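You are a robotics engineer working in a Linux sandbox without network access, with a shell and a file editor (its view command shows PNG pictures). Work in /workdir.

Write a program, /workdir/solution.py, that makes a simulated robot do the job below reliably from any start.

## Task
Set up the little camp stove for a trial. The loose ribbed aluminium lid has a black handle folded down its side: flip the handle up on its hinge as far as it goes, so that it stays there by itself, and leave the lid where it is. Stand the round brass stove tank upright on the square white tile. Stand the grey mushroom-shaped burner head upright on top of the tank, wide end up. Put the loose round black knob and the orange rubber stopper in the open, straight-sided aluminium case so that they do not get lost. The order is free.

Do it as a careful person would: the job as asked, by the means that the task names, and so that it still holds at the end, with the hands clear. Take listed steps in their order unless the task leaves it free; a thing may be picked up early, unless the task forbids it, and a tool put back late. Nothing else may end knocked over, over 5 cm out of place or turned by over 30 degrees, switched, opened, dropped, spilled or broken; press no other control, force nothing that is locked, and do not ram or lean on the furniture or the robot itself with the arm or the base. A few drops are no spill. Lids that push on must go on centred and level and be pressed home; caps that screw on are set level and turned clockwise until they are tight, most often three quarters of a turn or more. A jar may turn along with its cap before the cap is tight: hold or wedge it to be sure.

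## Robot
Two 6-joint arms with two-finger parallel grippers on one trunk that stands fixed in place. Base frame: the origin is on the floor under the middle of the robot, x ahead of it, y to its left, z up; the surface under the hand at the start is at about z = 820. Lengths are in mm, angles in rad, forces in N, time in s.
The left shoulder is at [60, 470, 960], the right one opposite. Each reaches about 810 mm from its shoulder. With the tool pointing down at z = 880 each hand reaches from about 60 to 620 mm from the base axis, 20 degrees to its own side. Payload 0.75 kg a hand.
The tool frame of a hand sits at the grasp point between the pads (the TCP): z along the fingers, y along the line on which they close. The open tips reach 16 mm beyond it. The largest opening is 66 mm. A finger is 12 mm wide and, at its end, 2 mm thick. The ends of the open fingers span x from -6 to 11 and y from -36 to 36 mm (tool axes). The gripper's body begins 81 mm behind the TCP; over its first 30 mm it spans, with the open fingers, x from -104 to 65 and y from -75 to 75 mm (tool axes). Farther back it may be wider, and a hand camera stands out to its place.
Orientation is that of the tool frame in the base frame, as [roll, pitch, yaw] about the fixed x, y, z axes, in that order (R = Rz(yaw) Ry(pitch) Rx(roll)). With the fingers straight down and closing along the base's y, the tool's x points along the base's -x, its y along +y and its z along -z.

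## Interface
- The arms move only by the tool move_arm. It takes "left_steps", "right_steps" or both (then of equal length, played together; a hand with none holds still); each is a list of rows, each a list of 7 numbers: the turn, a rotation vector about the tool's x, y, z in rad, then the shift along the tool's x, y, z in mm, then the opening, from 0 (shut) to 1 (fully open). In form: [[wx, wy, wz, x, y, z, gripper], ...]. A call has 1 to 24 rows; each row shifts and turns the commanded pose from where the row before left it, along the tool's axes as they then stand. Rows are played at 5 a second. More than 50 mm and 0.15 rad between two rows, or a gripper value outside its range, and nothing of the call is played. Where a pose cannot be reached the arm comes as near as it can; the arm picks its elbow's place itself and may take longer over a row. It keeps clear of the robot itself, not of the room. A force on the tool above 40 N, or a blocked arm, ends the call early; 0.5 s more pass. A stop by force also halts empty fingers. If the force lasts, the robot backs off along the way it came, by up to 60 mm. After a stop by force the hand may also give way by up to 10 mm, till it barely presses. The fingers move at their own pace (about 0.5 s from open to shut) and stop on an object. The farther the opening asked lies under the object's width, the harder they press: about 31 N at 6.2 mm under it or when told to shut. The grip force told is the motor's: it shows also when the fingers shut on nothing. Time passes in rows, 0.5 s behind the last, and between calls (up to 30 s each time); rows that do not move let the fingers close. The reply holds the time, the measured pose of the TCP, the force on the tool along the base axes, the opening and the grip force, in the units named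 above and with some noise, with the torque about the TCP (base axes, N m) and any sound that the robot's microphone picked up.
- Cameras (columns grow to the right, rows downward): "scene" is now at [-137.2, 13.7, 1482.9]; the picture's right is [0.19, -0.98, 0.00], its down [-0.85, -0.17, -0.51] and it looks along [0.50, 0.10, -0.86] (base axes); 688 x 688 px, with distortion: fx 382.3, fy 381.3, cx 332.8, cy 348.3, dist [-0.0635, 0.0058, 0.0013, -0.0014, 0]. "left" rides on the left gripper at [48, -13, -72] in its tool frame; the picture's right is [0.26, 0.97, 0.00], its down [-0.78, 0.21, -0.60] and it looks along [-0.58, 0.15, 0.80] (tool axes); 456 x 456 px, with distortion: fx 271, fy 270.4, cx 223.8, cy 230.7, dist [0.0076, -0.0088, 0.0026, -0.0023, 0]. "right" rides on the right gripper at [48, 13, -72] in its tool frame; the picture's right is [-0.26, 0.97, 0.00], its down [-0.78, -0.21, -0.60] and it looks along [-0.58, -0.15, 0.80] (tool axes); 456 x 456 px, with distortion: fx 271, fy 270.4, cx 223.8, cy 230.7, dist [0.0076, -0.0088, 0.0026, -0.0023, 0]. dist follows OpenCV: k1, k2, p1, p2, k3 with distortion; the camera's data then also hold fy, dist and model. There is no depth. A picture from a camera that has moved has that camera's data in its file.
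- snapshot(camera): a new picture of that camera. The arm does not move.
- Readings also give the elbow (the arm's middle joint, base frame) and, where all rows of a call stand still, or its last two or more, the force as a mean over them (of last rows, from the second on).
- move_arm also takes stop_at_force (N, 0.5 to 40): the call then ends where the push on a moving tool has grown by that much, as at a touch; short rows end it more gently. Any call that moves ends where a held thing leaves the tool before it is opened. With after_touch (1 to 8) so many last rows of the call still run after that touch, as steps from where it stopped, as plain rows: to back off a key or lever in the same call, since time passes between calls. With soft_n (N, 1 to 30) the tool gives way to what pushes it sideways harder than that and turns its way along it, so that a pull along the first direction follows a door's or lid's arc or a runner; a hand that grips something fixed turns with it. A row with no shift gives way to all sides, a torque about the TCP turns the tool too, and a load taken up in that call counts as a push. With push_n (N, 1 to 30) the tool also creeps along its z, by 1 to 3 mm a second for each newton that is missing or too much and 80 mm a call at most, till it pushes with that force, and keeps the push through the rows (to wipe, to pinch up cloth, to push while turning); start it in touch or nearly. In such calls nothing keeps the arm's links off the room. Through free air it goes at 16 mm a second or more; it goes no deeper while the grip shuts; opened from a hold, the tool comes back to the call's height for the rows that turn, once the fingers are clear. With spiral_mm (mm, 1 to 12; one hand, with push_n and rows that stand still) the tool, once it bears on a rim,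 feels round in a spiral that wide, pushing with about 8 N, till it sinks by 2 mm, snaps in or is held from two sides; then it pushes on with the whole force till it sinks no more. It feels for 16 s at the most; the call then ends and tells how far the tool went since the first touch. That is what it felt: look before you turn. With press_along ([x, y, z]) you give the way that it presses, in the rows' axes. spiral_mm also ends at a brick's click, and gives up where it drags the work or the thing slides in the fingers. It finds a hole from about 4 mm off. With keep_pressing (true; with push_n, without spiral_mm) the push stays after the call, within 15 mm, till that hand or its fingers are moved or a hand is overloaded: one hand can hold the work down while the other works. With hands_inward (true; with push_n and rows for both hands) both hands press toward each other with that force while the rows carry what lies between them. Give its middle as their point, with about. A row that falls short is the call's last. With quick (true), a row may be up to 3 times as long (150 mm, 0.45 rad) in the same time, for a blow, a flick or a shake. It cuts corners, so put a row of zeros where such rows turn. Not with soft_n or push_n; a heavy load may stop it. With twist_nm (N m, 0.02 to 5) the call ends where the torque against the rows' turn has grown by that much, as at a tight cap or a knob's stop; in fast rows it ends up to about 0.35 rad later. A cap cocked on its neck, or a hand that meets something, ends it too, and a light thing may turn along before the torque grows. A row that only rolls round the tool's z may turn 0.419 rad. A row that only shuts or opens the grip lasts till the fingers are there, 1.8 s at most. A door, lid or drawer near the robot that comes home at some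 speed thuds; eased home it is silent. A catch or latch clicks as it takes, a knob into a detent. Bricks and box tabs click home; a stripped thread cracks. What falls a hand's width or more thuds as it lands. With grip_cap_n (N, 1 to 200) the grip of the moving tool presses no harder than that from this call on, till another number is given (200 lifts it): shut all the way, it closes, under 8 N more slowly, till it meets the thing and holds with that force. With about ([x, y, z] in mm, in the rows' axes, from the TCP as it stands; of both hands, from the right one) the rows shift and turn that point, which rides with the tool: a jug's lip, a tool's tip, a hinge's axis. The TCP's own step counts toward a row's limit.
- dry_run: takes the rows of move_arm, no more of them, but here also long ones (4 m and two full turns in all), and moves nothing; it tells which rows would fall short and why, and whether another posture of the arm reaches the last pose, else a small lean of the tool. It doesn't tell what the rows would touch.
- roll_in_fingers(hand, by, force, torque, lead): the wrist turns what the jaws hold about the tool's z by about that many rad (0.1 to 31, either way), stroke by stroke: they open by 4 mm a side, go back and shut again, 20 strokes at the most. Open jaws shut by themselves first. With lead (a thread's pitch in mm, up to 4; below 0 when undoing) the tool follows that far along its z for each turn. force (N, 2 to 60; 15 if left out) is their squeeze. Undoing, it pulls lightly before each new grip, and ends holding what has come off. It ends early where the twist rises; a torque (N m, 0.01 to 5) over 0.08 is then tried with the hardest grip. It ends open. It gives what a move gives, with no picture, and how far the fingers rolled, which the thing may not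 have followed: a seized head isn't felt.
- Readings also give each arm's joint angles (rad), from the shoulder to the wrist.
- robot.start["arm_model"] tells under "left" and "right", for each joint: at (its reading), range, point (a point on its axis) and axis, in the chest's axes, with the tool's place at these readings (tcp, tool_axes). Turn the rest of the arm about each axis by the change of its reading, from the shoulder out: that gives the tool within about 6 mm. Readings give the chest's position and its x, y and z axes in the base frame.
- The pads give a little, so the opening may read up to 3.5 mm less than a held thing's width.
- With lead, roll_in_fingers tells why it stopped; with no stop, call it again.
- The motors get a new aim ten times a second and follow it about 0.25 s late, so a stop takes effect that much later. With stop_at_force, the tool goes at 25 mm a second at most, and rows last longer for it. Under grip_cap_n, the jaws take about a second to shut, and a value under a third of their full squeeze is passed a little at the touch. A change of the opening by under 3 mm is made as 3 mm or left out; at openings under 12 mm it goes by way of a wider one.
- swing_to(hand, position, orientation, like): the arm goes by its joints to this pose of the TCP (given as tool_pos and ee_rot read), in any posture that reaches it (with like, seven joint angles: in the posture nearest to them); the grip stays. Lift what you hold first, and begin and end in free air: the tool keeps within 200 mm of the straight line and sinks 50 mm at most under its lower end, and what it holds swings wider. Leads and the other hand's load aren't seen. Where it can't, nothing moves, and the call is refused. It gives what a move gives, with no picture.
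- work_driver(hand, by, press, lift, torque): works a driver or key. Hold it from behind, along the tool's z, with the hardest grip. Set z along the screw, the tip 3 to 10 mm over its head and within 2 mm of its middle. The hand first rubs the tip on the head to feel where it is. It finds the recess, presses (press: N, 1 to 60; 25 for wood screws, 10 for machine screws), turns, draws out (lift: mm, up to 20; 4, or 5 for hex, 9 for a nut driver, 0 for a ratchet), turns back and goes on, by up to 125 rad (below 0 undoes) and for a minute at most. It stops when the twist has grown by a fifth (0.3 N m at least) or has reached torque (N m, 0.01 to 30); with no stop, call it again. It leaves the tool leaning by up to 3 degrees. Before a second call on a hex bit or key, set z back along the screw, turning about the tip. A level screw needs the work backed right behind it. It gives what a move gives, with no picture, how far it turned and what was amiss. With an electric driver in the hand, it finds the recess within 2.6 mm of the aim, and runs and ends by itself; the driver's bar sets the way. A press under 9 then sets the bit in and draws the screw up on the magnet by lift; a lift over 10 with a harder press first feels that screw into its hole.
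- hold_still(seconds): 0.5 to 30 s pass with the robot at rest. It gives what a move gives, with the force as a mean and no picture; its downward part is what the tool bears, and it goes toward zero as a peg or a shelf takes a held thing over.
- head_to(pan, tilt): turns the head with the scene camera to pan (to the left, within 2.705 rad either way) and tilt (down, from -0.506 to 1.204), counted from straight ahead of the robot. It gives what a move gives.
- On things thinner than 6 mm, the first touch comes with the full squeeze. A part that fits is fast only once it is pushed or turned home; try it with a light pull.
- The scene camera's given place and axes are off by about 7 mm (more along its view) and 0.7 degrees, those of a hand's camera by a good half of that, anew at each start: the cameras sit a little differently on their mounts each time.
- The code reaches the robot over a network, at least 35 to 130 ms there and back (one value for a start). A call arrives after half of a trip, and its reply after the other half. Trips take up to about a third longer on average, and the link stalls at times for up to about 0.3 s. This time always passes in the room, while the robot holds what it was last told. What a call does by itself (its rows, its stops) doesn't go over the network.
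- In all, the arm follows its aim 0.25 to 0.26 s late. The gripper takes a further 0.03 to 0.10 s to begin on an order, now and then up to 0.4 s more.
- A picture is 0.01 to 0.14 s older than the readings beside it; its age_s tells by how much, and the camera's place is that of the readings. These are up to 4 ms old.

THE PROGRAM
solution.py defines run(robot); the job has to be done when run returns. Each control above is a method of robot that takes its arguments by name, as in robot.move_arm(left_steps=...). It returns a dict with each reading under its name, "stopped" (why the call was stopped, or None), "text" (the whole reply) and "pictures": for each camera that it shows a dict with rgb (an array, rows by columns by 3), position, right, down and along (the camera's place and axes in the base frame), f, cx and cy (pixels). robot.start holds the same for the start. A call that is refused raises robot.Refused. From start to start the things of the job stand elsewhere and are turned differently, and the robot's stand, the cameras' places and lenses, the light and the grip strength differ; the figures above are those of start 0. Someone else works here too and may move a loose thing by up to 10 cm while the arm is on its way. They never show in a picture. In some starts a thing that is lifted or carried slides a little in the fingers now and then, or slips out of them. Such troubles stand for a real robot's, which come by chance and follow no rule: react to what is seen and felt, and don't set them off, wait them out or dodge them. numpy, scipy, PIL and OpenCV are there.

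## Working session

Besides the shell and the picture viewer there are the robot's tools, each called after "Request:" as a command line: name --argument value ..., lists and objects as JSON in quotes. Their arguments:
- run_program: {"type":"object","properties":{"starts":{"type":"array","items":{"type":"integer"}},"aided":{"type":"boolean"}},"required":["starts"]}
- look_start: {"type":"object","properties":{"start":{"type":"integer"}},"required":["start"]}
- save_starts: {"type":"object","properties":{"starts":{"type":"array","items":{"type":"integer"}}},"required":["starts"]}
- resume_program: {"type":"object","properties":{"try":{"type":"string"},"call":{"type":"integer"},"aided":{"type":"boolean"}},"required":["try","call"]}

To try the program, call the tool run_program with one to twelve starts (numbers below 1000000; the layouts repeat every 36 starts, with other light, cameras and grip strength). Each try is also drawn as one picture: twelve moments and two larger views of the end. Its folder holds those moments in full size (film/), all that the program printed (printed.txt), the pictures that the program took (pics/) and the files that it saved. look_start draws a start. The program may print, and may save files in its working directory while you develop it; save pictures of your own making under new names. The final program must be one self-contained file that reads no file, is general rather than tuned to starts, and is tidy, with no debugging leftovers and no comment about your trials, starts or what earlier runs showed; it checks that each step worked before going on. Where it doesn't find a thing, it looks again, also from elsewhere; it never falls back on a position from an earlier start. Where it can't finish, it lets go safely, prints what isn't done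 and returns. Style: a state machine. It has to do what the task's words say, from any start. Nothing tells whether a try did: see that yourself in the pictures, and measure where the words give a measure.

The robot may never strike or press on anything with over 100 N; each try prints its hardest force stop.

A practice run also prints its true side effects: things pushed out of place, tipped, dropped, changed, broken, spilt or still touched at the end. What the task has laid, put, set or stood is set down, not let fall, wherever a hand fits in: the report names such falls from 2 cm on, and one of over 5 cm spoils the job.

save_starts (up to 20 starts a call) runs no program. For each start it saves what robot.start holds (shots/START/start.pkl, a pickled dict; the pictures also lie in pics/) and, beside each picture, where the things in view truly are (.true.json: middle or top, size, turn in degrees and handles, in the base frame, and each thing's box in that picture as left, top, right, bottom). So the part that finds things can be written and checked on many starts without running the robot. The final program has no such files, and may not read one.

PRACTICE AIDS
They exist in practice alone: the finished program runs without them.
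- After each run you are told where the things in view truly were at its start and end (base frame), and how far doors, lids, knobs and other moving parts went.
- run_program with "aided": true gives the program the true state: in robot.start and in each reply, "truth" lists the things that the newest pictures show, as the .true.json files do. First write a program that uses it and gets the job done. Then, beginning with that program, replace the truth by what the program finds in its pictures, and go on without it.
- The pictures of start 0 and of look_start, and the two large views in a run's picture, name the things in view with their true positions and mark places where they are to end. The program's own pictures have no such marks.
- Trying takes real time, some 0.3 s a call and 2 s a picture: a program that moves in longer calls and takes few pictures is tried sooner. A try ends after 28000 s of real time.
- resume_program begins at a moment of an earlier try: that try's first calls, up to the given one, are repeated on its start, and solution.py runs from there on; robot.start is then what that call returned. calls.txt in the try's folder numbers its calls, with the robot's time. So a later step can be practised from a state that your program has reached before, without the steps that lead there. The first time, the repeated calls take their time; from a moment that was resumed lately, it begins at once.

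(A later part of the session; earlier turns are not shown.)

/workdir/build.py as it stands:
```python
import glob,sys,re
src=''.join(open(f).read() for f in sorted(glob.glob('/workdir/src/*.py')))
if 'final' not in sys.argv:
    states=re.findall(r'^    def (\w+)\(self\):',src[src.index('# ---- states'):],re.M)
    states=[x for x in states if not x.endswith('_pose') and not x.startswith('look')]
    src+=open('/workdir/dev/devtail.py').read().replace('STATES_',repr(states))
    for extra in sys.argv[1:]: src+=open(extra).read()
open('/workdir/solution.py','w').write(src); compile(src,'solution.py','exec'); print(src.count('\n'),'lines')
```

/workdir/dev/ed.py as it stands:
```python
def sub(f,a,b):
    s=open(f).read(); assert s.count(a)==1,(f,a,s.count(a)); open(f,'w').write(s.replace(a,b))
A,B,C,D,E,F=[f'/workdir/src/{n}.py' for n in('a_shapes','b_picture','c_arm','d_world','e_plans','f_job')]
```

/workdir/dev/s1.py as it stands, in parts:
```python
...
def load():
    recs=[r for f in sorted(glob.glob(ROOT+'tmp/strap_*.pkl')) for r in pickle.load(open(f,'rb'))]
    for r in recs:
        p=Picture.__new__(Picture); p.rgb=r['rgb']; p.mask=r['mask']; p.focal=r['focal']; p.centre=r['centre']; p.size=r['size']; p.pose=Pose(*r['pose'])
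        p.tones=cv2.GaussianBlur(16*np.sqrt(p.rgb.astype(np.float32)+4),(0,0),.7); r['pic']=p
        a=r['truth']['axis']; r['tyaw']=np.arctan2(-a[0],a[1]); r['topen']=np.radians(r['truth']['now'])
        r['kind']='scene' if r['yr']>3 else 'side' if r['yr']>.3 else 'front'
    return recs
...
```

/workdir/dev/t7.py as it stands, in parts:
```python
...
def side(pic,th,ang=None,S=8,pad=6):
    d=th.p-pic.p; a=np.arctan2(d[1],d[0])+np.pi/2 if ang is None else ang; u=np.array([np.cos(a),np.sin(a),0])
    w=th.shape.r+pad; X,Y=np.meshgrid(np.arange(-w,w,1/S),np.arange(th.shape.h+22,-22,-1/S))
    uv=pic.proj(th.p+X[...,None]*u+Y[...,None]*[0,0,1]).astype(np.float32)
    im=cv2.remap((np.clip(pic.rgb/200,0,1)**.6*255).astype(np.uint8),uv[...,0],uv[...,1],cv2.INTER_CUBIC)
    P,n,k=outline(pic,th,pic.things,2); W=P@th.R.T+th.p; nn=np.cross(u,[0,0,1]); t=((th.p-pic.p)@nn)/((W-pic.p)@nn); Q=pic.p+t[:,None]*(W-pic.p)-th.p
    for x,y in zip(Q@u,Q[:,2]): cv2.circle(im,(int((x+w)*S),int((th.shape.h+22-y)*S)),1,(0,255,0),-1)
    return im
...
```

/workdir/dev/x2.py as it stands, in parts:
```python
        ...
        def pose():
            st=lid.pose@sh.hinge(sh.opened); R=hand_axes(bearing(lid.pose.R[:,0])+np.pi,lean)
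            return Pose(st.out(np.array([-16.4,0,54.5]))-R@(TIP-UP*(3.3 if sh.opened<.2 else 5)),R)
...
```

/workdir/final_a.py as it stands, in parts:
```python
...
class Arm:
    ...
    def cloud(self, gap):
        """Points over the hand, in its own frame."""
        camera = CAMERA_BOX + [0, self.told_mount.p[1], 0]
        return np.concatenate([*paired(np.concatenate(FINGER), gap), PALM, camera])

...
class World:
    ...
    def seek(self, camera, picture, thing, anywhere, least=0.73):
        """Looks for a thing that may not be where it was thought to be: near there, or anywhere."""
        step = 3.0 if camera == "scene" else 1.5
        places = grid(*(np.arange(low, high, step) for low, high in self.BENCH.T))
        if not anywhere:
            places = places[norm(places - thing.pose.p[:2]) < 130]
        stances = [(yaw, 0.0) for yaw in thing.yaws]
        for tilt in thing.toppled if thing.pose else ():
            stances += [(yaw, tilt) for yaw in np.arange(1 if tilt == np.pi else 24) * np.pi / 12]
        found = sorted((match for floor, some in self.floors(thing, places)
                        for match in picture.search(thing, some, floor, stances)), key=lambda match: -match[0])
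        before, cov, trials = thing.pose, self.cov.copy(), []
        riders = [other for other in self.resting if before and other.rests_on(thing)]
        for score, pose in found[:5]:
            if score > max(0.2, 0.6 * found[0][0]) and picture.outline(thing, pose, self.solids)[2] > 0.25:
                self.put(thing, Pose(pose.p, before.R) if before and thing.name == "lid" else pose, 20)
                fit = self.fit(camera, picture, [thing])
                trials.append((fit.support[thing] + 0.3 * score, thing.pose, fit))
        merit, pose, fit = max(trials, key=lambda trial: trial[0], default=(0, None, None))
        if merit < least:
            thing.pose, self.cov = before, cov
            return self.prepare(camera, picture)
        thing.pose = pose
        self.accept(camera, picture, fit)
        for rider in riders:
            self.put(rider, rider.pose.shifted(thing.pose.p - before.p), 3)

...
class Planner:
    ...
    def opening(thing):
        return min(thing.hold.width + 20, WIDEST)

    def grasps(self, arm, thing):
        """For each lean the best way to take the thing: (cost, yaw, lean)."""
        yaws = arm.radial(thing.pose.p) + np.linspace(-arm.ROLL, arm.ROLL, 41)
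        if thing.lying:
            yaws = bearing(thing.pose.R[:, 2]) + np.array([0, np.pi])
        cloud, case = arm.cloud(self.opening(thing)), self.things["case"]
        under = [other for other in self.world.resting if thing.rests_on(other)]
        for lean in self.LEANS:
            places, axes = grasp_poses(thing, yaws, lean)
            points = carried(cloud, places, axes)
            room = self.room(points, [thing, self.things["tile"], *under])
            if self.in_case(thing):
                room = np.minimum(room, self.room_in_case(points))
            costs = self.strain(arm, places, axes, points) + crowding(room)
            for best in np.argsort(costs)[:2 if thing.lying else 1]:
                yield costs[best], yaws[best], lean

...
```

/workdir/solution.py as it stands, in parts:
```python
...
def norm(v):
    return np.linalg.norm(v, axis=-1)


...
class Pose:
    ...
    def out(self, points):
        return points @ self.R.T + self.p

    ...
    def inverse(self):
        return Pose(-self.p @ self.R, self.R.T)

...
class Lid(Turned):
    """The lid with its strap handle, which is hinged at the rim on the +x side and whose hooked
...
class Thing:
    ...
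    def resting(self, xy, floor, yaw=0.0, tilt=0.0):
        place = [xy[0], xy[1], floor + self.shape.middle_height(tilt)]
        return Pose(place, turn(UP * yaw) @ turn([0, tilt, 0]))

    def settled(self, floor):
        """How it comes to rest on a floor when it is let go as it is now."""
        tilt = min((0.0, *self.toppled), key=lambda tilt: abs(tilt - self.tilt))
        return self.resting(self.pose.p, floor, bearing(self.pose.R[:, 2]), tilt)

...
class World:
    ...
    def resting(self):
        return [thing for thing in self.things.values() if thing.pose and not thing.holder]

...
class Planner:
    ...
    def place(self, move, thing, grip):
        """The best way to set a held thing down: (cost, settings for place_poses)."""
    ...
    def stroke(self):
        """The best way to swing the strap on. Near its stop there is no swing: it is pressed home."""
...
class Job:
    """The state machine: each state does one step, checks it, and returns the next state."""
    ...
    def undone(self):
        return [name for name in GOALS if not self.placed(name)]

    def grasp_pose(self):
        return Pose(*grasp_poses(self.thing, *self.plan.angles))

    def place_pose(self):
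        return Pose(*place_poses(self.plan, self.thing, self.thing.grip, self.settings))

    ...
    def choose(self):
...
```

```bash
cd /workdir && cat > tmp/e4.py <<'EOF'
from ed import *
sub(E,'''        cloud, case = arm.cloud(self.opening(thing)), self.things["case"]
''','''        cloud = arm.cloud(self.opening(thing))
''')
sub(D,"before, cov, trials = thing.pose","before, cov, rivals = thing.pose")
sub(D,"trials.append(","rivals.append(")
sub(D,"max(trials, key=lambda trial: trial[0]","max(rivals, key=lambda rival: rival[0]")
EOF
PYTHONPATH=dev python3 tmp/e4.py; python3 build.py final; ls shots/0 shots/0/pics; python3 -c "
import json;d=json.load(open('shots/0/pics/000_scene.true.json'));print(type(d), str(d)[:700])"; ls dev
```

```text
1708 lines
shots/0:
pics
start.pkl

shots/0/pics:
000_left.json
000_left.png
000_left.true.json
000_right.json
000_right.png
000_right.true.json
000_scene.json
000_scene.png
000_scene.true.json
<class 'dict'> {'time_s': 0.0, 'things': [{'name': 'stove case handle', 'centre': [338.0, -112.0, 860.0], 'handles': [[334.0, -113.0, 866.0]], 'moves': 'turns', 'axis': [0.22, -0.98, 0.0], 'pivot': [334.0, -113.0, 824.0], 'now': -0.0, 'shut_open': [0.0, 90.0], 'box': [430, 301, 442, 327]}, {'name': 'stove knob', 'centre': [276.0, -152.0, 829.0], 'size': [36.0, 36.0, 18.0], 'yaw': -54.0, 'tilt': 0, 'foot_top_z': [820.0, 838.0], 'box': [442, 342, 462, 361]}, {'name': 'ribbed stove case', 'centre': [410.0, 80.0, 857.0], 'size': [105.0, 105.0, 75.0], 'yaw': -90.0, 'tilt': 0, 'foot_top_z': [820.0, 895.0], 'box': [324, 245, 375, 304]}, {'name': 'rubber stopper', 'centre': [324.0, 62.0, 833.0], 'size': [27.0, 27.
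devtail.py
ds.py
ed.py
incase.py
k0.py
lib.py
mounts.pkl
replay.py
replay2.py
replay3.py
replay4.py
s1.py
s2.py
s3.py
t1.py
t10.py
t11.py
t2.py
t3.py
t4.py
t5.py
t6.py
t7.py
t8.py
t9.py
u1.py
u2.py
u3.py
u4.py
u5.py
u6.py
u7.py
u8.py
u9.py
v0.py
w1.py
w2.py
w3.py
w4.py
x1.py
x2.py
x3.py
x4.py
x5.py
x6.py
x7.py
x8.py
```

```bash
cd /workdir && cat > dev/y1.py <<'EOF'
"""planner only, on shuffled layouts"""
import sys,json,glob,pickle,itertools,numpy as np
sys.path.insert(0,'/workdir'); import importlib.util
sp=importlib.util.spec_from_file_location('S','/workdir/solution.py'); S=importlib.util.module_from_spec(sp); sp.loader.exec_module(S)
N={'small brass stove tank':'tank','stove burner head':'head','rubber stopper':'stopper','stove knob':'knob','ribbed stove case':'case','ribbed stove case cover':'lid','glue drip tile':'tile'}
L=[]
for k in range(36):
    d={}
    for f in glob.glob(f'/workdir/shots/{k}/pics/*.true.json'):
        for t in json.load(open(f))['things']:
            if t['name'] in N: d[N[t['name']]]=np.array(t['centre'][:2])
    if len(d)==7: L.append(d)
R={'tank':31,'head':24,'stopper':13.5,'knob':18.4,'case':52.5,'lid':56,'tile':50}
gap=lambda d,a,b:np.linalg.norm(d[a]-d[b])-R[a]-R[b]
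pairs=list(itertools.combinations(R,2))
mingap=min(gap(d,a,b) for d in L for a,b in pairs)
class Rb:
    start=pickle.load(open('/workdir/shots/0/start.pkl','rb')); Refused=KeyError
def layout(rng,moved):
    while True:
        lid=L[rng.integers(len(L))]['lid']; d={'lid':lid.astype(float)}
        for n in R:
            if n!='lid':
                o=L[rng.integers(len(L))]; d[n]=lid+o[n]-o['lid']+rng.uniform(-10,10,2)
        if min(gap(d,a,b) for a,b in pairs)>=mingap: break
    who=None
    while moved:
        who=['tank','head','stopper','knob','case'][rng.integers(5)]; a=rng.uniform(0,6.283); e=dict(d); e[who]=d[who]+rng.uniform(40,100)*np.array([np.cos(a),np.sin(a)])
        rel=e[who]-lid
        if min(gap(e,a,b) for a,b in pairs)>=mingap and -160<rel[0]-R[who] and rel[0]+R[who]<125: d=e; break
    return d,who
for seed in range(int(sys.argv[1]),int(sys.argv[2])):
    rng=np.random.default_rng(seed); d,who=layout(rng,seed%2)
    J=S.Job(Rb()); out=[]
    for n,t in J.things.items(): t.pose=t.resting(d[n],820,np.radians(-167.3) if n=='lid' else 0); t.missing=False
    J.planner.front=min(t.pose.p[0] for t in J.things.values())
    for _ in range(20):
        st=J.choose()
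        if st!=J.approach: break
        t,p=J.thing,J.plan; grip=J.grasp_pose().inverse()@t.pose; t.grip=grip; t.holder=p.arm
        c,J.settings=J.planner.place(p,t,grip); t.pose=J.place_pose()@grip; t.holder=None
        t.pose=t.settled(p.goal.floor if p.goal else 820); out.append(f'{t.name[:2]}{p.arm.side[0].upper()}>{p.goal.name[:2] if p.goal else "--"}{p.cost:.0f}')
    lid=J.things['lid']; ok=False
    for _ in range(6):
        s=J.planner.stroke()
        if not s: break
        out.append(f'H{s.arm.side[0].upper()}{s.cost:.0f}')
        if not s.swing: ok=True; break
        lid.shape.opened=min(lid.shape.opened+s.swing,S.Lid.STOP)
    bad=J.undone()+['handle']*(not ok)
    print(seed,who,'FAIL %s %s'%(bad,{n:np.round(v).tolist() for n,v in d.items()}) if bad else 'ok',' '.join(out),flush=True)
EOF
(OMP_NUM_THREADS=1 timeout 560 python3 dev/y1.py 0 200 > tmp/y1a.txt 2>&1 &) ; OMP_NUM_THREADS=1 timeout 560 python3 dev/y1.py 200 400 > tmp/y1b.txt 2>&1; cat tmp/y1a.txt tmp/y1b.txt | wc -l; grep -h -v " ok " tmp/y1a.txt tmp/y1b.txt | cut -c1-420 | head -20; head -8 tmp/y1a.txt
```

```text
107
0 None ok taL>ti2 knL>ca46 stR>ca18 heL>ta0 HR18 HR4 HR0
1 case ok taL>ti2 knL>ca22 stL>ca12 heL>ta2 HR18 HR4 HR0
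2 None ok taL>ti2 knL>ca19 stL>ca15 heL>ta1 HR18 HR4 HR0
3 tank ok taL>ti1 knL>ca21 stR>ca12 heL>ta1 HR18 HR4 HR0
4 None ok taL>ti6 knR>ca52 stL>ca17 heL>ta0 HR18 HR4 HR0
5 case ok taL>ti1 knL>ca38 stR>ca21 heL>ta0 HR18 HR4 HR0
6 None ok taL>ti2 knR>--47 knL>ca20 stL>kn22 heL>ta1 HR18 HR4 HR0
7 case ok taL>ti1 knR>ca26 stL>ca11 heL>ta0 HR18 HR4 HR0
```

```bash
cd /workdir && md5sum solution.py && cp solution.py final_b.py && sed -i "s#'/workdir/solution.py'#'/workdir/final_b.py'#" dev/y1.py && (OMP_NUM_THREADS=1 nohup timeout 1500 python3 dev/y1.py 400 700 > tmp/y1c.txt 2>&1 &) ; (OMP_NUM_THREADS=1 nohup timeout 1500 python3 dev/y1.py 700 1000 > tmp/y1d.txt 2>&1 &); echo started
```

```text
b4ae7a039aa9d0c9331a414d0c60a6cc  solution.py
started
```

Request:
run_program --starts '[2076,2077,2078,2079,2080,2081,2082,2083,2084,2085,2086,2087]'

```text
start 2076: the program ran to its end; ended at 443 s after 246 calls; force stops 0; side effects: none; picture: runs/028_start2076/film.png
truly, at the start (base frame, mm): stove case handle middle [388.0, -111.0, 860.0], turned to -0.0 degrees (shut 0.0, open 90.0); stove knob middle [340.0, -157.0, 829.0], turned 66.0 degrees; ribbed stove case middle [460.0, 111.0, 857.0], turned -130.0 degrees; rubber stopper middle [313.0, 117.0, 833.0], turned -115.0 degrees; small brass stove tank middle [315.0, 34.0, 853.0], turned -118.0 degrees; glue drip tile middle [333.0, 361.0, 823.0], turned -33.0 degrees; stove burner head middle [312.0, 184.0, 845.0], turned 47.0 degrees; ribbed stove case cover middle [440.0, -100.0, 849.0], turned -90.0 degrees; brass hand pump middle [580.0, 70.0, 830.0], turned 90.0 degrees; pump plunger middle [580.0, 0.0, 830.0], slid to 0.0 (shut 0.0, open 90.0); wire brush middle [500.0, -320.0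, 840.0], turned -82.0 degrees; lighter trigger middle [624.0, -9.0, 829.0], slid to -0.0 (shut 0.0, open 9.0)
truly, at the end (base frame, mm): stove case handle middle [352.0, -119.0, 828.0], turned to 90.0 degrees (shut 0.0, open 90.0); stove knob middle [468.0, 113.0, 833.0], turned -47.0 degrees; ribbed stove case middle [460.0, 111.0, 857.0], turned -130.0 degrees; rubber stopper middle [467.0, 117.0, 855.0], turned 157.0 degrees; small brass stove tank middle [334.0, 361.0, 859.0], turned -81.0 degrees; glue drip tile middle [334.0, 361.0, 823.0], turned -33.0 degrees; stove burner head middle [334.0, 360.0, 917.0], turned 74.0 degrees; wire brush middle [500.0, -320.0, 840.0], turned -82.0 degrees; filler cap middle [613.0, 397.0, 968.0], turned -90.0 degrees; ribbed stove case cover middle [443.0, -100.0, 849.0], turned -90.0 degrees
truly, parts that move: stove case handle turns from 0 (shut) to 90 (open) degrees: -0 at the start, -0 to 90 on the way, 90 at the end; pump plunger slides from 0 (shut) to 90 (open) mm: 0 at the start, 0 to 0 on the way, 0 at the end; lighter trigger slides from 0 (shut) to 9 (open) mm: -0 at the start, -0 to -0 on the way, -0 at the end; fuel valve wheel turns from 0 (shut) to 180 (open) degrees: 0 at the start, 0 to 0 on the way, 0 at the end; lantern bail turns from 0 (shut) to 160 (open) degrees: -0 at the start, -0 to -0 on the way, -0 at the end

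start 2077: the program ran to its end; ended at 383 s after 229 calls; force stops 0; side effects: none; picture: runs/028_start2077/film.png
truly, at the start (base frame, mm): stove case handle middle [388.0, -162.0, 860.0], turned to -0.0 degrees (shut 0.0, open 90.0); stove knob middle [336.0, -199.0, 829.0], turned -8.0 degrees; ribbed stove case middle [442.0, 30.0, 857.0], turned -11.0 degrees; rubber stopper middle [291.0, 22.0, 833.0], turned 127.0 degrees; small brass stove tank middle [318.0, -81.0, 853.0], turned 142.0 degrees; glue drip tile middle [348.0, 283.0, 823.0], turned 6.0 degrees; stove burner head middle [428.0, 172.0, 845.0], turned -73.0 degrees; ribbed stove case cover middle [440.0, -150.0, 849.0], turned -90.0 degrees; wire brush middle [500.0, -370.0, 840.0], turned -82.0 degrees; brass hand pump middle [580.0, 20.0, 830.0], turned 90.0 degrees; pump plunger middle [580.0, -50.0, 830.0], slid to 0.0 (shut 0.0, open 90.0); lighter trigger middle [624.0, -59.0, 829.0], slid to -0.0 (shut 0.0, open 9.0); long gas lighter middle [636.0, -83.0, 829.0], turned -90.0 degrees
truly, at the end (base frame, mm): stove case handle middle [359.0, -164.0, 828.0], turned to 90.0 degrees (shut 0.0, open 90.0); stove knob middle [462.0, 51.0, 833.0], turned 37.0 degrees; ribbed stove case middle [442.0, 30.0, 857.0], turned -11.0 degrees; rubber stopper middle [453.0, 12.0, 837.0], turned 103.0 degrees; small brass stove tank middle [350.0, 282.0, 859.0], turned 175.0 degrees; glue drip tile middle [348.0, 283.0, 823.0], turned 6.0 degrees; stove burner head middle [350.0, 281.0, 917.0], turned -59.0 degrees; wire brush middle [500.0, -370.0, 840.0], turned -82.0 degrees; filler cap middle [613.0, 347.0, 968.0], turned -90.0 degrees; ribbed stove case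 cover middle [450.0, -144.0, 849.0], turned -90.0 degrees
truly, parts that move: stove case handle turns from 0 (shut) to 90 (open) degrees: -0 at the start, -0 to 90 on the way, 90 at the end; pump plunger slides from 0 (shut) to 90 (open) mm: 0 at the start, 0 to 0 on the way, 0 at the end; lighter trigger slides from 0 (shut) to 9 (open) mm: -0 at the start, -0 to -0 on the way, -0 at the end; fuel valve wheel turns from 0 (shut) to 180 (open) degrees: 0 at the start, 0 to 0 on the way, 0 at the end; lantern bail turns from 0 (shut) to 160 (open) degrees: -0 at the start, -0 to -0 on the way, -0 at the end; generator jam nut turns from 0 (shut) to 1440 (open) degrees: 0 at the start, 0 to 0 on the way, 0 at the end; right mantle holder turns from 0 (shut) to 8 (open) degrees: -0 at the start, -0 to -0 on the way, -0 at the end

start 2078: the program ran to its end; ended at 376 s after 222 calls; force stops 0; side effects: none; picture: runs/028_start2078/film.png
truly, at the start (base frame, mm): stove case handle middle [338.0, -212.0, 860.0], turned to -0.0 degrees (shut 0.0, open 90.0); stove knob middle [289.0, -211.0, 829.0], turned 48.0 degrees; ribbed stove case middle [416.0, 9.0, 857.0], turned 164.0 degrees; rubber stopper middle [265.0, 8.0, 833.0], turned -157.0 degrees; small brass stove tank middle [280.0, -62.0, 853.0], turned 100.0 degrees; glue drip tile middle [306.0, 298.0, 823.0], turned 49.0 degrees; stove burner head middle [247.0, 90.0, 845.0], turned -106.0 degrees; ribbed stove case cover middle [390.0, -200.0, 849.0], turned -90.0 degrees; pump plunger middle [530.0, -100.0, 830.0], slid to 0.0 (shut 0.0, open 90.0); brass hand pump middle [530.0, -30.0, 830.0], turned 90.0 degrees; lighter trigger middle [574.0, -109.0, 829.0], slid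 to -0.0 (shut 0.0, open 9.0); filler cap middle [563.0, 297.0, 968.0], turned -90.0 degrees; wire brush middle [450.0, -420.0, 840.0], turned -82.0 degrees; long gas lighter middle [586.0, -133.0, 829.0], turned -90.0 degrees; fuel valve wheel middle [654.0, 224.0, 989.0], turned to 0.0 degrees (shut 0.0, open 180.0); looped generator tube middle [630.0, 296.0, 1069.0], turned -90.0 degrees
truly, at the end (base frame, mm): stove case handle middle [305.0, -219.0, 828.0], turned to 90.0 degrees (shut 0.0, open 90.0); stove knob middle [423.0, 18.0, 833.0], turned 56.0 degrees; ribbed stove case middle [416.0, 9.0, 857.0], turned 164.0 degrees; rubber stopper middle [421.0, -20.0, 837.0], turned -180.0 degrees; small brass stove tank middle [307.0, 297.0, 859.0], turned 135.0 degrees; glue drip tile middle [306.0, 298.0, 823.0], turned 49.0 degrees; stove burner head middle [308.0, 296.0, 917.0], turned -77.0 degrees; wire brush middle [450.0, -420.0, 840.0], turned -82.0 degrees; ribbed stove case cover middle [396.0, -197.0, 849.0], turned -89.0 degrees; filler cap middle [563.0, 297.0, 968.0], turned -90.0 degrees; looped generator tube middle [630.0, 296.0, 1069.0], turned -90.0 degrees; lantern mantle middle [651.0, 324.0, 1089.0], turned -90.0 degrees; lantern mantle middle [651.0, 281.0, 1088.0], turned -90.0 degrees
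truly, parts that move: stove case handle turns from 0 (shut) to 90 (open) degrees: -0 at the start, -0 to 90 on the way, 90 at the end; pump plunger slides from 0 (shut) to 90 (open) mm: 0 at the start, 0 to 0 on the way, 0 at the end; lighter trigger slides from 0 (shut) to 9 (open) mm: -0 at the start, -0 to -0 on the way, -0 at the end; fuel valve wheel turns from 0 (shut) to 180 (open) degrees: 0 at the start, 0 to 0 on the way, 0 at the end; generator jam nut turns from 0 (shut) to 1440 (open) degrees: 0 at the start, 0 to 0 on the way, 0 at the end; lantern bail turns from 0 (shut) to 160 (open) degrees: -0 at the start, -0 to -0 on the way, -0 at the end

start 2079: the program ran to its end; ended at 381 s after 227 calls; force stops 0; side effects: none; picture: runs/028_start2079/film.png
truly, at the start (base frame, mm): stove case handle middle [388.0, -112.0, 860.0], turned to -0.0 degrees (shut 0.0, open 90.0); stove knob middle [312.0, -123.0, 829.0], turned -177.0 degrees; ribbed stove case middle [467.0, 65.0, 857.0], turned 175.0 degrees; rubber stopper middle [324.0, 93.0, 833.0], turned -16.0 degrees; small brass stove tank middle [331.0, -11.0, 853.0], turned -95.0 degrees; glue drip tile middle [380.0, 300.0, 823.0], turned -142.0 degrees; stove burner head middle [324.0, 191.0, 845.0], turned 133.0 degrees; ribbed stove case cover middle [440.0, -100.0, 849.0], turned -90.0 degrees; brass hand pump middle [580.0, 70.0, 830.0], turned 90.0 degrees; pump plunger middle [580.0, 0.0, 830.0], slid to 0.0 (shut 0.0, open 90.0); wire brush middle [500.0, -320.0, 840.0], turned -82.0 degrees
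truly, at the end (base frame, mm): stove case handle middle [350.0, -108.0, 828.0], turned to 90.0 degrees (shut 0.0, open 90.0); stove knob middle [479.0, 59.0, 833.0], turned -164.0 degrees; ribbed stove case middle [469.0, 65.0, 857.0], turned 176.0 degrees; rubber stopper middle [481.0, 58.0, 855.0], turned -19.0 degrees; small brass stove tank middle [381.0, 300.0, 859.0], turned -63.0 degrees; glue drip tile middle [380.0, 300.0, 823.0], turned -142.0 degrees; stove burner head middle [381.0, 299.0, 917.0], turned 152.0 degrees; wire brush middle [500.0, -320.0, 840.0], turned -82.0 degrees; filler cap middle [613.0, 397.0, 968.0], turned -90.0 degrees; ribbed stove case cover middle [441.0, -85.0, 849.0], turned -89.0 degrees
truly, parts that move: stove case handle turns from 0 (shut) to 90 (open) degrees: -0 at the start, -0 to 90 on the way, 90 at the end; pump plunger slides from 0 (shut) to 90 (open) mm: 0 at the start, 0 to 0 on the way, 0 at the end; lighter trigger slides from 0 (shut) to 9 (open) mm: -0 at the start, -0 to -0 on the way, -0 at the end; fuel valve wheel turns from 0 (shut) to 180 (open) degrees: 0 at the start, 0 to 0 on the way, 0 at the end; lantern bail turns from 0 (shut) to 160 (open) degrees: -0 at the start, -0 to -0 on the way, -0 at the end

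start 2080: the program ran to its end; ended at 386 s after 217 calls; force stops 0; side effects: none; picture: runs/028_start2080/film.png
truly, at the start (base frame, mm): stove case handle middle [388.0, -161.0, 860.0], turned to -0.0 degrees (shut 0.0, open 90.0); stove knob middle [321.0, -159.0, 829.0], turned 38.0 degrees; ribbed stove case middle [451.0, 78.0, 857.0], turned -162.0 degrees; rubber stopper middle [342.0, 19.0, 833.0], turned -109.0 degrees; small brass stove tank middle [327.0, -64.0, 853.0], turned -30.0 degrees; glue drip tile middle [359.0, 345.0, 823.0], turned -31.0 degrees; stove burner head middle [311.0, 168.0, 845.0], turned 79.0 degrees; ribbed stove case cover middle [440.0, -150.0, 849.0], turned -90.0 degrees; pump plunger middle [580.0, -50.0, 830.0], slid to 0.0 (shut 0.0, open 90.0); wire brush middle [500.0, -370.0, 840.0], turned -82.0 degrees; brass hand pump middle [580.0, 20.0, 830.0], turned 90.0 degrees; lighter trigger middle [624.0, -59.0, 829.0], slid to -0.0 (shut 0.0, open 9.0); long gas lighter middle [636.0, -83.0, 829.0], turned -90.0 degrees; filler cap middle [613.0, 347.0, 968.0], turned -90.0 degrees
truly, at the end (base frame, mm): stove case handle middle [351.0, -161.0, 828.0], turned to 90.0 degrees (shut 0.0, open 90.0); stove knob middle [466.0, 77.0, 833.0], turned 95.0 degrees; ribbed stove case middle [451.0, 78.0, 857.0], turned -162.0 degrees; small brass stove tank middle [360.0, 345.0, 859.0], turned 11.0 degrees; glue drip tile middle [359.0, 345.0, 823.0], turned -31.0 degrees; stove burner head middle [361.0, 345.0, 917.0], turned 107.0 degrees; wire brush middle [500.0, -370.0, 840.0], turned -82.0 degrees; filler cap middle [613.0, 347.0, 968.0], turned -90.0 degrees; ribbed stove case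 cover middle [441.0, -138.0, 849.0], turned -88.0 degrees
truly, parts that move: stove case handle turns from 0 (shut) to 90 (open) degrees: -0 at the start, -0 to 90 on the way, 90 at the end; pump plunger slides from 0 (shut) to 90 (open) mm: 0 at the start, 0 to 0 on the way, 0 at the end; lighter trigger slides from 0 (shut) to 9 (open) mm: -0 at the start, -0 to -0 on the way, -0 at the end; fuel valve wheel turns from 0 (shut) to 180 (open) degrees: 0 at the start, 0 to 0 on the way, 0 at the end; lantern bail turns from 0 (shut) to 160 (open) degrees: -0 at the start, -0 to -0 on the way, -0 at the end; generator jam nut turns from 0 (shut) to 1440 (open) degrees: 0 at the start, 0 to 0 on the way, 0 at the end

start 2081: the program ran to its end; ended at 435 s after 250 calls; force stops 0; side effects: none; picture: runs/028_start2081/film.png
truly, at the start (base frame, mm): stove case handle middle [338.0, -161.0, 860.0], turned to -0.0 degrees (shut 0.0, open 90.0); stove knob middle [257.0, -154.0, 829.0], turned -135.0 degrees; ribbed stove case middle [428.0, 61.0, 857.0], turned 56.0 degrees; rubber stopper middle [254.0, 100.0, 833.0], turned -91.0 degrees; small brass stove tank middle [260.0, -70.0, 853.0], turned 91.0 degrees; glue drip tile middle [300.0, 330.0, 823.0], turned 171.0 degrees; stove burner head middle [281.0, 172.0, 845.0], turned -94.0 degrees; ribbed stove case cover middle [390.0, -150.0, 849.0], turned -90.0 degrees; pump plunger middle [530.0, -50.0, 830.0], slid to 0.0 (shut 0.0, open 90.0); brass hand pump middle [530.0, 20.0, 830.0], turned 90.0 degrees; wire brush middle [450.0, -370.0, 840.0], turned -82.0 degrees; lighter trigger middle [574.0, -59.0, 829.0], slid to -0.0 (shut 0.0, open 9.0); long gas lighter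 middle [586.0, -83.0, 829.0], turned -90.0 degrees; filler cap middle [563.0, 347.0, 968.0], turned -90.0 degrees; fuel valve wheel middle [654.0, 274.0, 989.0], turned to 0.0 degrees (shut 0.0, open 180.0); looped generator tube middle [630.0, 346.0, 1069.0], turned -90.0 degrees
truly, at the end (base frame, mm): stove case handle middle [299.0, -166.0, 828.0], turned to 90.0 degrees (shut 0.0, open 90.0); stove knob middle [430.0, 53.0, 833.0], turned -118.0 degrees; ribbed stove case middle [427.0, 61.0, 857.0], turned 56.0 degrees; rubber stopper middle [436.0, 89.0, 837.0], turned -134.0 degrees; small brass stove tank middle [302.0, 329.0, 859.0], turned 130.0 degrees; glue drip tile middle [300.0, 330.0, 823.0], turned 171.0 degrees; stove burner head middle [304.0, 329.0, 917.0], turned -71.0 degrees; wire brush middle [450.0, -370.0, 840.0], turned -82.0 degrees; filler cap middle [563.0, 347.0, 968.0], turned -90.0 degrees; ribbed stove case cover middle [390.0, -147.0, 849.0], turned -91.0 degrees; looped generator tube middle [630.0, 346.0, 1069.0], turned -90.0 degrees; generator jam nut middle [642.0, 344.0, 1023.0], turned to 0.0 degrees (shut 0.0, open 1440.0); lantern mantle middle [651.0, 374.0, 1089.0], turned -90.0 degrees; lantern mantle middle [651.0, 331.0, 1088.0], turned -90.0 degrees; pressure lantern middle [640.0, 350.0, 1052.0], turned -90.0 degrees; fuel valve wheel middle [654.0, 274.0, 989.0], turned to 0.0 degrees (shut 0.0, open 180.0)
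truly, parts that move: stove case handle turns from 0 (shut) to 90 (open) degrees: -0 at the start, -0 to 90 on the way, 90 at the end; pump plunger slides from 0 (shut) to 90 (open) mm: 0 at the start, 0 to 0 on the way, 0 at the end; lighter trigger slides from 0 (shut) to 9 (open) mm: -0 at the start, -0 to -0 on the way, -0 at the end; fuel valve wheel turns from 0 (shut) to 180 (open) degrees: 0 at the start, 0 to 0 on the way, 0 at the end; lantern bail turns from 0 (shut) to 160 (open) degrees: -0 at the start, -0 to -0 on the way, -0 at the end; right mantle holder turns from 0 (shut) to 8 (open) degrees: -0 at the start, -0 to -0 on the way, -0 at the end; generator jam nut turns from 0 (shut) to 1440 (open) degrees: 0 at the start, 0 to 0 on the way, 0 at the end

start 2082: the program ran to its end; ended at 407 s after 219 calls; force stops 0; side effects: none; picture: runs/028_start2082/film.png
truly, at the start (base frame, mm): stove case handle middle [338.0, -112.0, 860.0], turned to -0.0 degrees (shut 0.0, open 90.0); stove knob middle [255.0, -140.0, 829.0], turned -99.0 degrees; ribbed stove case middle [389.0, 160.0, 857.0], turned 82.0 degrees; rubber stopper middle [375.0, 38.0, 833.0], turned 4.0 degrees; small brass stove tank middle [254.0, -25.0, 853.0], turned 168.0 degrees; glue drip tile middle [307.0, 395.0, 823.0], turned -88.0 degrees; stove burner head middle [248.0, 235.0, 845.0], turned -101.0 degrees; ribbed stove case cover middle [390.0, -100.0, 849.0], turned -90.0 degrees; filler cap middle [563.0, 397.0, 968.0], turned -90.0 degrees; brass hand pump middle [530.0, 70.0, 830.0], turned 90.0 degrees; pump plunger middle [530.0, 0.0, 830.0], slid to 0.0 (shut 0.0, open 90.0); fuel valve wheel middle [654.0, 324.0, 989.0],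 turned to 0.0 degrees (shut 0.0, open 180.0); wire brush middle [450.0, -320.0, 840.0], turned -82.0 degrees; lighter trigger middle [574.0, -9.0, 829.0], slid to -0.0 (shut 0.0, open 9.0); looped generator tube middle [630.0, 396.0, 1069.0], turned -90.0 degrees; generator jam nut middle [642.0, 393.0, 1023.0], turned to 0.0 degrees (shut 0.0, open 1440.0)
truly, at the end (base frame, mm): stove case handle middle [306.0, -124.0, 828.0], turned to 90.0 degrees (shut 0.0, open 90.0); stove knob middle [383.0, 162.0, 833.0], turned -167.0 degrees; ribbed stove case middle [388.0, 160.0, 857.0], turned 82.0 degrees; rubber stopper middle [422.0, 157.0, 837.0], turned -75.0 degrees; small brass stove tank middle [308.0, 393.0, 859.0], turned -141.0 degrees; glue drip tile middle [307.0, 395.0, 823.0], turned -88.0 degrees; stove burner head middle [309.0, 393.0, 917.0], turned -67.0 degrees; wire brush middle [450.0, -320.0, 840.0], turned -82.0 degrees; filler cap middle [563.0, 397.0, 968.0], turned -90.0 degrees; looped generator tube middle [630.0, 396.0, 1069.0], turned -90.0 degrees; lantern mantle middle [651.0, 424.0, 1089.0], turned -90.0 degrees; lantern mantle middle [651.0, 381.0, 1088.0], turned -90.0 degrees; ribbed stove case cover middle [394.0, -95.0, 849.0], turned -84.0 degrees; pressure lantern middle [640.0, 400.0, 1052.0], turned -90.0 degrees; fuel valve wheel middle [654.0, 324.0, 989.0], turned to 0.0 degrees (shut 0.0, open 180.0); lantern bail middle [670.0, 358.0, 1003.0], turned to -0.0 degrees (shut 0.0, open 160.0)
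truly, parts that move: stove case handle turns from 0 (shut) to 90 (open) degrees: -0 at the start, -0 to 90 on the way, 90 at the end; pump plunger slides from 0 (shut) to 90 (open) mm: 0 at the start, 0 to 0 on the way, 0 at the end; fuel valve wheel turns from 0 (shut) to 180 (open) degrees: 0 at the start, 0 to 0 on the way, 0 at the end; lighter trigger slides from 0 (shut) to 9 (open) mm: -0 at the start, -0 to -0 on the way, -0 at the end; generator jam nut turns from 0 (shut) to 1440 (open) degrees: 0 at the start, 0 to 0 on the way, 0 at the end; lantern bail turns from 0 (shut) to 160 (open) degrees: -0 at the start, -0 to -0 on the way, -0 at the end

start 2083: the program ran to its end; ended at 455 s after 262 calls; force stops 0; side effects: none; picture: runs/028_start2083/film.png
truly, at the start (base frame, mm): stove case handle middle [338.0, -161.0, 860.0], turned to -0.0 degrees (shut 0.0, open 90.0); stove knob middle [271.0, -169.0, 829.0], turned -101.0 degrees; ribbed stove case middle [406.0, 47.0, 857.0], turned -3.0 degrees; rubber stopper middle [241.0, 34.0, 833.0], turned 81.0 degrees; small brass stove tank middle [263.0, -39.0, 853.0], turned 13.0 degrees; glue drip tile middle [375.0, 299.0, 823.0], turned -150.0 degrees; stove burner head middle [273.0, 99.0, 845.0], turned 13.0 degrees; ribbed stove case cover middle [390.0, -150.0, 849.0], turned -90.0 degrees; brass hand pump middle [530.0, 20.0, 830.0], turned 90.0 degrees; pump plunger middle [530.0, -50.0, 830.0], slid to 0.0 (shut 0.0, open 90.0); wire brush middle [450.0, -370.0, 840.0], turned -82.0 degrees; lighter trigger middle [574.0, -59.0, 829.0], slid to -0.0 (shut 0.0, open 9.0); long gas lighter middle [586.0, -83.0, 829.0], turned -90.0 degrees; filler cap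 middle [563.0, 347.0, 968.0], turned -90.0 degrees; fuel valve wheel middle [654.0, 274.0, 989.0], turned to 0.0 degrees (shut 0.0, open 180.0)
truly, at the end (base frame, mm): stove case handle middle [304.0, -161.0, 828.0], turned to 90.0 degrees (shut 0.0, open 90.0); ribbed stove case middle [406.0, 47.0, 857.0], turned -3.0 degrees; rubber stopper middle [411.0, 48.0, 855.0], turned 1.0 degrees; small brass stove tank middle [376.0, 299.0, 859.0], turned 39.0 degrees; glue drip tile middle [375.0, 299.0, 823.0], turned -150.0 degrees; stove burner head middle [377.0, 298.0, 917.0], turned 28.0 degrees; wire brush middle [450.0, -370.0, 840.0], turned -82.0 degrees; filler cap middle [563.0, 347.0, 968.0], turned -90.0 degrees; ribbed stove case cover middle [395.0, -144.0, 849.0], turned -92.0 degrees; looped generator tube middle [630.0, 346.0, 1069.0], turned -90.0 degrees; generator jam nut middle [642.0, 344.0, 1023.0], turned to 0.0 degrees (shut 0.0, open 1440.0); lantern mantle middle [651.0, 374.0, 1089.0], turned -90.0 degrees; lantern mantle middle [651.0, 331.0, 1088.0], turned -90.0 degrees; pressure lantern middle [640.0, 350.0, 1052.0], turned -90.0 degrees
truly, parts that move: stove case handle turns from 0 (shut) to 90 (open) degrees: -0 at the start, -0 to 90 on the way, 90 at the end; pump plunger slides from 0 (shut) to 90 (open) mm: 0 at the start, 0 to 0 on the way, 0 at the end; lighter trigger slides from 0 (shut) to 9 (open) mm: -0 at the start, -0 to -0 on the way, -0 at the end; fuel valve wheel turns from 0 (shut) to 180 (open) degrees: 0 at the start, 0 to 0 on the way, 0 at the end; lantern bail turns from 0 (shut) to 160 (open) degrees: -0 at the start, -0 to -0 on the way, -0 at the end; generator jam nut turns from 0 (shut) to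 1440 (open) degrees: 0 at the start, 0 to 0 on the way, 0 at the end

start 2084: the program ran to its end; ended at 381 s after 220 calls; force stops 0; side effects: none; picture: runs/028_start2084/film.png
truly, at the start (base frame, mm): stove case handle middle [338.0, -161.0, 860.0], turned to -0.0 degrees (shut 0.0, open 90.0); stove knob middle [273.0, -154.0, 829.0], turned 138.0 degrees; ribbed stove case middle [433.0, 17.0, 857.0], turned -62.0 degrees; rubber stopper middle [272.0, 36.0, 833.0], turned -114.0 degrees; small brass stove tank middle [265.0, -60.0, 853.0], turned 90.0 degrees; glue drip tile middle [295.0, 248.0, 823.0], turned 180.0 degrees; stove burner head middle [320.0, 137.0, 845.0], turned 71.0 degrees; ribbed stove case cover middle [390.0, -150.0, 849.0], turned -90.0 degrees; pump plunger middle [530.0, -50.0, 830.0], slid to 0.0 (shut 0.0, open 90.0); wire brush middle [450.0, -370.0, 840.0], turned -82.0 degrees; brass hand pump middle [530.0, 20.0, 830.0], turned 90.0 degrees; lighter trigger middle [574.0, -59.0, 829.0], slid to -0.0 (shut 0.0, open 9.0); long gas lighter middle [586.0, -83.0, 829.0], turned -90.0 degrees; filler cap middle [563.0, 347.0, 968.0], turned -90.0 degrees; fuel valve wheel middle [654.0, 274.0, 989.0], turned to 0.0 degrees (shut 0.0, open 180.0); looped generator tube middle [630.0, 346.0, 1069.0], turned -90.0 degrees
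truly, at the end (base frame, mm): stove case handle middle [300.0, -170.0, 828.0], turned to 90.0 degrees (shut 0.0, open 90.0); stove knob middle [447.0, 9.0, 833.0], turned 174.0 degrees; ribbed stove case middle [433.0, 17.0, 857.0], turned -62.0 degrees; rubber stopper middle [433.0, 50.0, 837.0], turned -136.0 degrees; small brass stove tank middle [296.0, 246.0, 859.0], turned 116.0 degrees; glue drip tile middle [295.0, 248.0, 823.0], turned 180.0 degrees; stove burner head middle [298.0, 246.0, 917.0], turned 80.0 degrees; wire brush middle [450.0, -370.0, 840.0], turned -82.0 degrees; filler cap middle [563.0, 347.0, 968.0], turned -90.0 degrees; ribbed stove case cover middle [391.0, -150.0, 849.0], turned -90.0 degrees; looped generator tube middle [630.0, 346.0, 1069.0], turned -90.0 degrees; lantern mantle middle [651.0, 374.0, 1089.0], turned -90.0 degrees; lantern mantle middle [651.0, 331.0, 1088.0], turned -90.0 degrees; pressure lantern middle [640.0, 350.0, 1052.0], turned -90.0 degrees; fuel valve wheel middle [654.0, 274.0, 989.0], turned to 0.0 degrees (shut 0.0, open 180.0)
truly, parts that move: stove case handle turns from 0 (shut) to 90 (open) degrees: -0 at the start, -0 to 90 on the way, 90 at the end; pump plunger slides from 0 (shut) to 90 (open) mm: 0 at the start, 0 to 0 on the way, 0 at the end; lighter trigger slides from 0 (shut) to 9 (open) mm: -0 at the start, -0 to -0 on the way, -0 at the end; fuel valve wheel turns from 0 (shut) to 180 (open) degrees: 0 at the start, 0 to 0 on the way, 0 at the end; generator jam nut turns from 0 (shut) to 1440 (open) degrees: 0 at the start, 0 to 0 on the way, 0 at the end; lantern bail turns from 0 (shut) to 160 (open) degrees: -0 at the start, -0 to -0 on the way, -0 at the end; left mantle holder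 turns from 0 (shut) to 8 (open) degrees: 0 at the start, 0 to 0 on the way, 0 at the end

start 2085: the program ran to its end; ended at 406 s after 232 calls; force stops 0; side effects: none; picture: runs/028_start2085/film.png
truly, at the start (base frame, mm): stove case handle middle [388.0, -161.0, 860.0], turned to -0.0 degrees (shut 0.0, open 90.0); stove knob middle [296.0, -151.0, 829.0], turned 134.0 degrees; ribbed stove case middle [424.0, 125.0, 857.0], turned 160.0 degrees; rubber stopper middle [284.0, 116.0, 833.0], turned 106.0 degrees; small brass stove tank middle [328.0, -39.0, 853.0], turned 131.0 degrees; glue drip tile middle [469.0, 369.0, 823.0], turned -59.0 degrees; stove burner head middle [335.0, 296.0, 845.0], turned 40.0 degrees; ribbed stove case cover middle [440.0, -150.0, 849.0], turned -90.0 degrees; filler cap middle [613.0, 347.0, 968.0], turned -90.0 degrees; brass hand pump middle [580.0, 20.0, 830.0], turned 90.0 degrees; pump plunger middle [580.0, -50.0, 830.0], slid to 0.0 (shut 0.0, open 90.0); looped generator tube middle [680.0, 346.0, 1069.0], turned -90.0 degrees; fuel valve wheel middle [704.0, 274.0, 989.0], turned to 0.0 degrees (shut 0.0, open 180.0); lantern mantle middle [701.0, 331.0, 1088.0], turned -90.0 degrees; generator jam nut middle [692.0, 344.0, 1023.0], turned to 0.0 degrees (shut 0.0, open 1440.0); lantern bail middle [720.0, 308.0, 1003.0], turned to -0.0 degrees (shut 0.0, open 160.0)
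truly, at the end (base frame, mm): stove case handle middle [360.0, -166.0, 828.0], turned to 90.0 degrees (shut 0.0, open 90.0); stove knob middle [434.0, 125.0, 833.0], turned 154.0 degrees; ribbed stove case middle [425.0, 126.0, 857.0], turned 160.0 degrees; rubber stopper middle [394.0, 117.0, 837.0], turned 141.0 degrees; small brass stove tank middle [472.0, 369.0, 859.0], turned 137.0 degrees; glue drip tile middle [469.0, 369.0, 823.0], turned -59.0 degrees; stove burner head middle [472.0, 367.0, 917.0], turned -75.0 degrees; wire brush middle [500.0, -370.0, 840.0], turned -82.0 degrees; filler cap middle [613.0, 347.0, 968.0], turned -90.0 degrees; ribbed stove case cover middle [450.0, -144.0, 849.0], turned -89.0 degrees
truly, parts that move: stove case handle turns from 0 (shut) to 90 (open) degrees: -0 at the start, -0 to 90 on the way, 90 at the end; pump plunger slides from 0 (shut) to 90 (open) mm: 0 at the start, 0 to 0 on the way, 0 at the end; fuel valve wheel turns from 0 (shut) to 180 (open) degrees: 0 at the start, 0 to 0 on the way, 0 at the end; generator jam nut turns from 0 (shut) to 1440 (open) degrees: 0 at the start, 0 to 0 on the way, 0 at the end; lantern bail turns from 0 (shut) to 160 (open) degrees: -0 at the start, -0 to -0 on the way, -0 at the end; lighter trigger slides from 0 (shut) to 9 (open) mm: -0 at the start, -0 to -0 on the way, -0 at the end
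approach: something has moved

start 2086: the program ran to its end; ended at 407 s after 246 calls; force stops 0; side effects: none; picture: runs/028_start2086/film.png
truly, at the start (base frame, mm): stove case handle middle [338.0, -161.0, 860.0], turned to -0.0 degrees (shut 0.0, open 90.0); stove knob middle [281.0, -134.0, 829.0], turned 106.0 degrees; ribbed stove case middle [434.0, 20.0, 857.0], turned 169.0 degrees; rubber stopper middle [301.0, 48.0, 833.0], turned 67.0 degrees; small brass stove tank middle [300.0, -37.0, 853.0], turned -17.0 degrees; glue drip tile middle [425.0, 185.0, 823.0], turned -177.0 degrees; stove burner head middle [269.0, 232.0, 845.0], turned 98.0 degrees; ribbed stove case cover middle [390.0, -150.0, 849.0], turned -90.0 degrees; pump plunger middle [530.0, -50.0, 830.0], slid to 0.0 (shut 0.0, open 90.0); brass hand pump middle [530.0, 20.0, 830.0], turned 90.0 degrees; wire brush middle [450.0, -370.0, 840.0], turned -82.0 degrees; lighter trigger middle [574.0, -59.0, 829.0], slid to -0.0 (shut 0.0, open 9.0); long gas lighter middle [586.0, -83.0, 829.0], turned -90.0 degrees; filler cap middle [563.0, 347.0, 968.0], turned -90.0 degrees; fuel valve wheel middle [654.0, 274.0, 989.0], turned to 0.0 degrees (shut 0.0, open 180.0); looped generator tube middle [630.0, 346.0, 1069.0], turned -90.0 degrees
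truly, at the end (base frame, mm): stove case handle middle [303.0, -162.0, 828.0], turned to 90.0 degrees (shut 0.0, open 90.0); stove knob middle [446.0, 11.0, 833.0], turned 109.0 degrees; ribbed stove case middle [433.0, 20.0, 857.0], turned 169.0 degrees; rubber stopper middle [449.0, 47.0, 843.0], turned 46.0 degrees; small brass stove tank middle [426.0, 184.0, 859.0], turned -10.0 degrees; glue drip tile middle [425.0, 185.0, 823.0], turned -177.0 degrees; stove burner head middle [427.0, 184.0, 917.0], turned 92.0 degrees; wire brush middle [450.0, -370.0, 840.0], turned -82.0 degrees; filler cap middle [563.0, 347.0, 968.0], turned -90.0 degrees; ribbed stove case cover middle [394.0, -143.0, 849.0], turned -90.0 degrees; looped generator tube middle [630.0, 346.0, 1069.0], turned -90.0 degrees; lantern mantle middle [651.0, 374.0, 1089.0], turned -90.0 degrees; lantern mantle middle [651.0, 331.0, 1088.0], turned -90.0 degrees; pressure lantern middle [640.0, 350.0, 1052.0], turned -90.0 degrees; fuel valve wheel middle [654.0, 274.0, 989.0], turned to 0.0 degrees (shut 0.0, open 180.0)
truly, parts that move: stove case handle turns from 0 (shut) to 90 (open) degrees: -0 at the start, -0 to 90 on the way, 90 at the end; pump plunger slides from 0 (shut) to 90 (open) mm: 0 at the start, 0 to 0 on the way, 0 at the end; lighter trigger slides from 0 (shut) to 9 (open) mm: -0 at the start, -0 to -0 on the way, -0 at the end; fuel valve wheel turns from 0 (shut) to 180 (open) degrees: 0 at the start, 0 to 0 on the way, 0 at the end; generator jam nut turns from 0 (shut) to 1440 (open) degrees: 0 at the start, 0 to 0 on the way, 0 at the end; lantern bail turns from 0 (shut) to 160 (open) degrees: -0 at the start, -0 to -0 on the way, -0 at the end

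start 2087: the program ran to its end; ended at 370 s after 210 calls; force stops 0; side effects: none; picture: runs/028_start2087/film.png
truly, at the start (base frame, mm): stove case handle middle [338.0, -211.0, 860.0], turned to -0.0 degrees (shut 0.0, open 90.0); stove knob middle [285.0, -185.0, 829.0], turned -141.0 degrees; ribbed stove case middle [420.0, -42.0, 857.0], turned -23.0 degrees; rubber stopper middle [287.0, 76.0, 833.0], turned 22.0 degrees; small brass stove tank middle [268.0, -85.0, 853.0], turned 52.0 degrees; glue drip tile middle [418.0, 213.0, 823.0], turned 52.0 degrees; stove burner head middle [300.0, 203.0, 845.0], turned -22.0 degrees; ribbed stove case cover middle [390.0, -200.0, 849.0], turned -90.0 degrees; pump plunger middle [530.0, -100.0, 830.0], slid to 0.0 (shut 0.0, open 90.0); brass hand pump middle [530.0, -30.0, 830.0], turned 90.0 degrees; filler cap middle [563.0, 297.0, 968.0], turned -90.0 degrees; lighter trigger middle [574.0, -109.0, 829.0], slid to -0.0 (shut 0.0, open 9.0); long gas lighter middle [586.0, -133.0, 829.0], turned -90.0 degrees; wire brush middle [450.0, -420.0, 840.0], turned -82.0 degrees; fuel valve wheel middle [654.0, 224.0, 989.0], turned to 0.0 degrees (shut 0.0, open 180.0); looped generator tube middle [630.0, 296.0, 1069.0], turned -90.0 degrees
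truly, at the end (base frame, mm): stove case handle middle [308.0, -219.0, 828.0], turned to 90.0 degrees (shut 0.0, open 90.0); stove knob middle [429.0, -33.0, 833.0], turned -161.0 degrees; ribbed stove case middle [420.0, -42.0, 857.0], turned -23.0 degrees; rubber stopper middle [432.0, -74.0, 837.0], turned -7.0 degrees; small brass stove tank middle [416.0, 215.0, 859.0], turned 71.0 degrees; glue drip tile middle [418.0, 213.0, 823.0], turned 52.0 degrees; stove burner head middle [416.0, 214.0, 917.0], turned -63.0 degrees; wire brush middle [450.0, -420.0, 840.0], turned -82.0 degrees; ribbed stove case cover middle [398.0, -194.0, 849.0], turned -87.0 degrees; filler cap middle [563.0, 297.0, 968.0], turned -90.0 degrees; looped generator tube middle [630.0, 296.0, 1069.0], turned -90.0 degrees; lantern mantle middle [651.0, 324.0, 1089.0], turned -90.0 degrees; lantern mantle middle [651.0, 281.0, 1088.0], turned -90.0 degrees
truly, parts that move: stove case handle turns from 0 (shut) to 90 (open) degrees: -0 at the start, -0 to 90 on the way, 90 at the end; pump plunger slides from 0 (shut) to 90 (open) mm: 0 at the start, 0 to 0 on the way, 0 at the end; lighter trigger slides from 0 (shut) to 9 (open) mm: -0 at the start, -0 to -0 on the way, -0 at the end; fuel valve wheel turns from 0 (shut) to 180 (open) degrees: 0 at the start, 0 to 0 on the way, 0 at the end; generator jam nut turns from 0 (shut) to 1440 (open) degrees: 0 at the start, 0 to 0 on the way, 0 at the end; lantern bail turns from 0 (shut) to 160 (open) degrees: -0 at the start, -0 to -0 on the way, -0 at the end; left mantle holder turns from 0 (shut) to 8 (open) degrees: 0 at the start, 0 to 0 on the way, 0 at the end
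```

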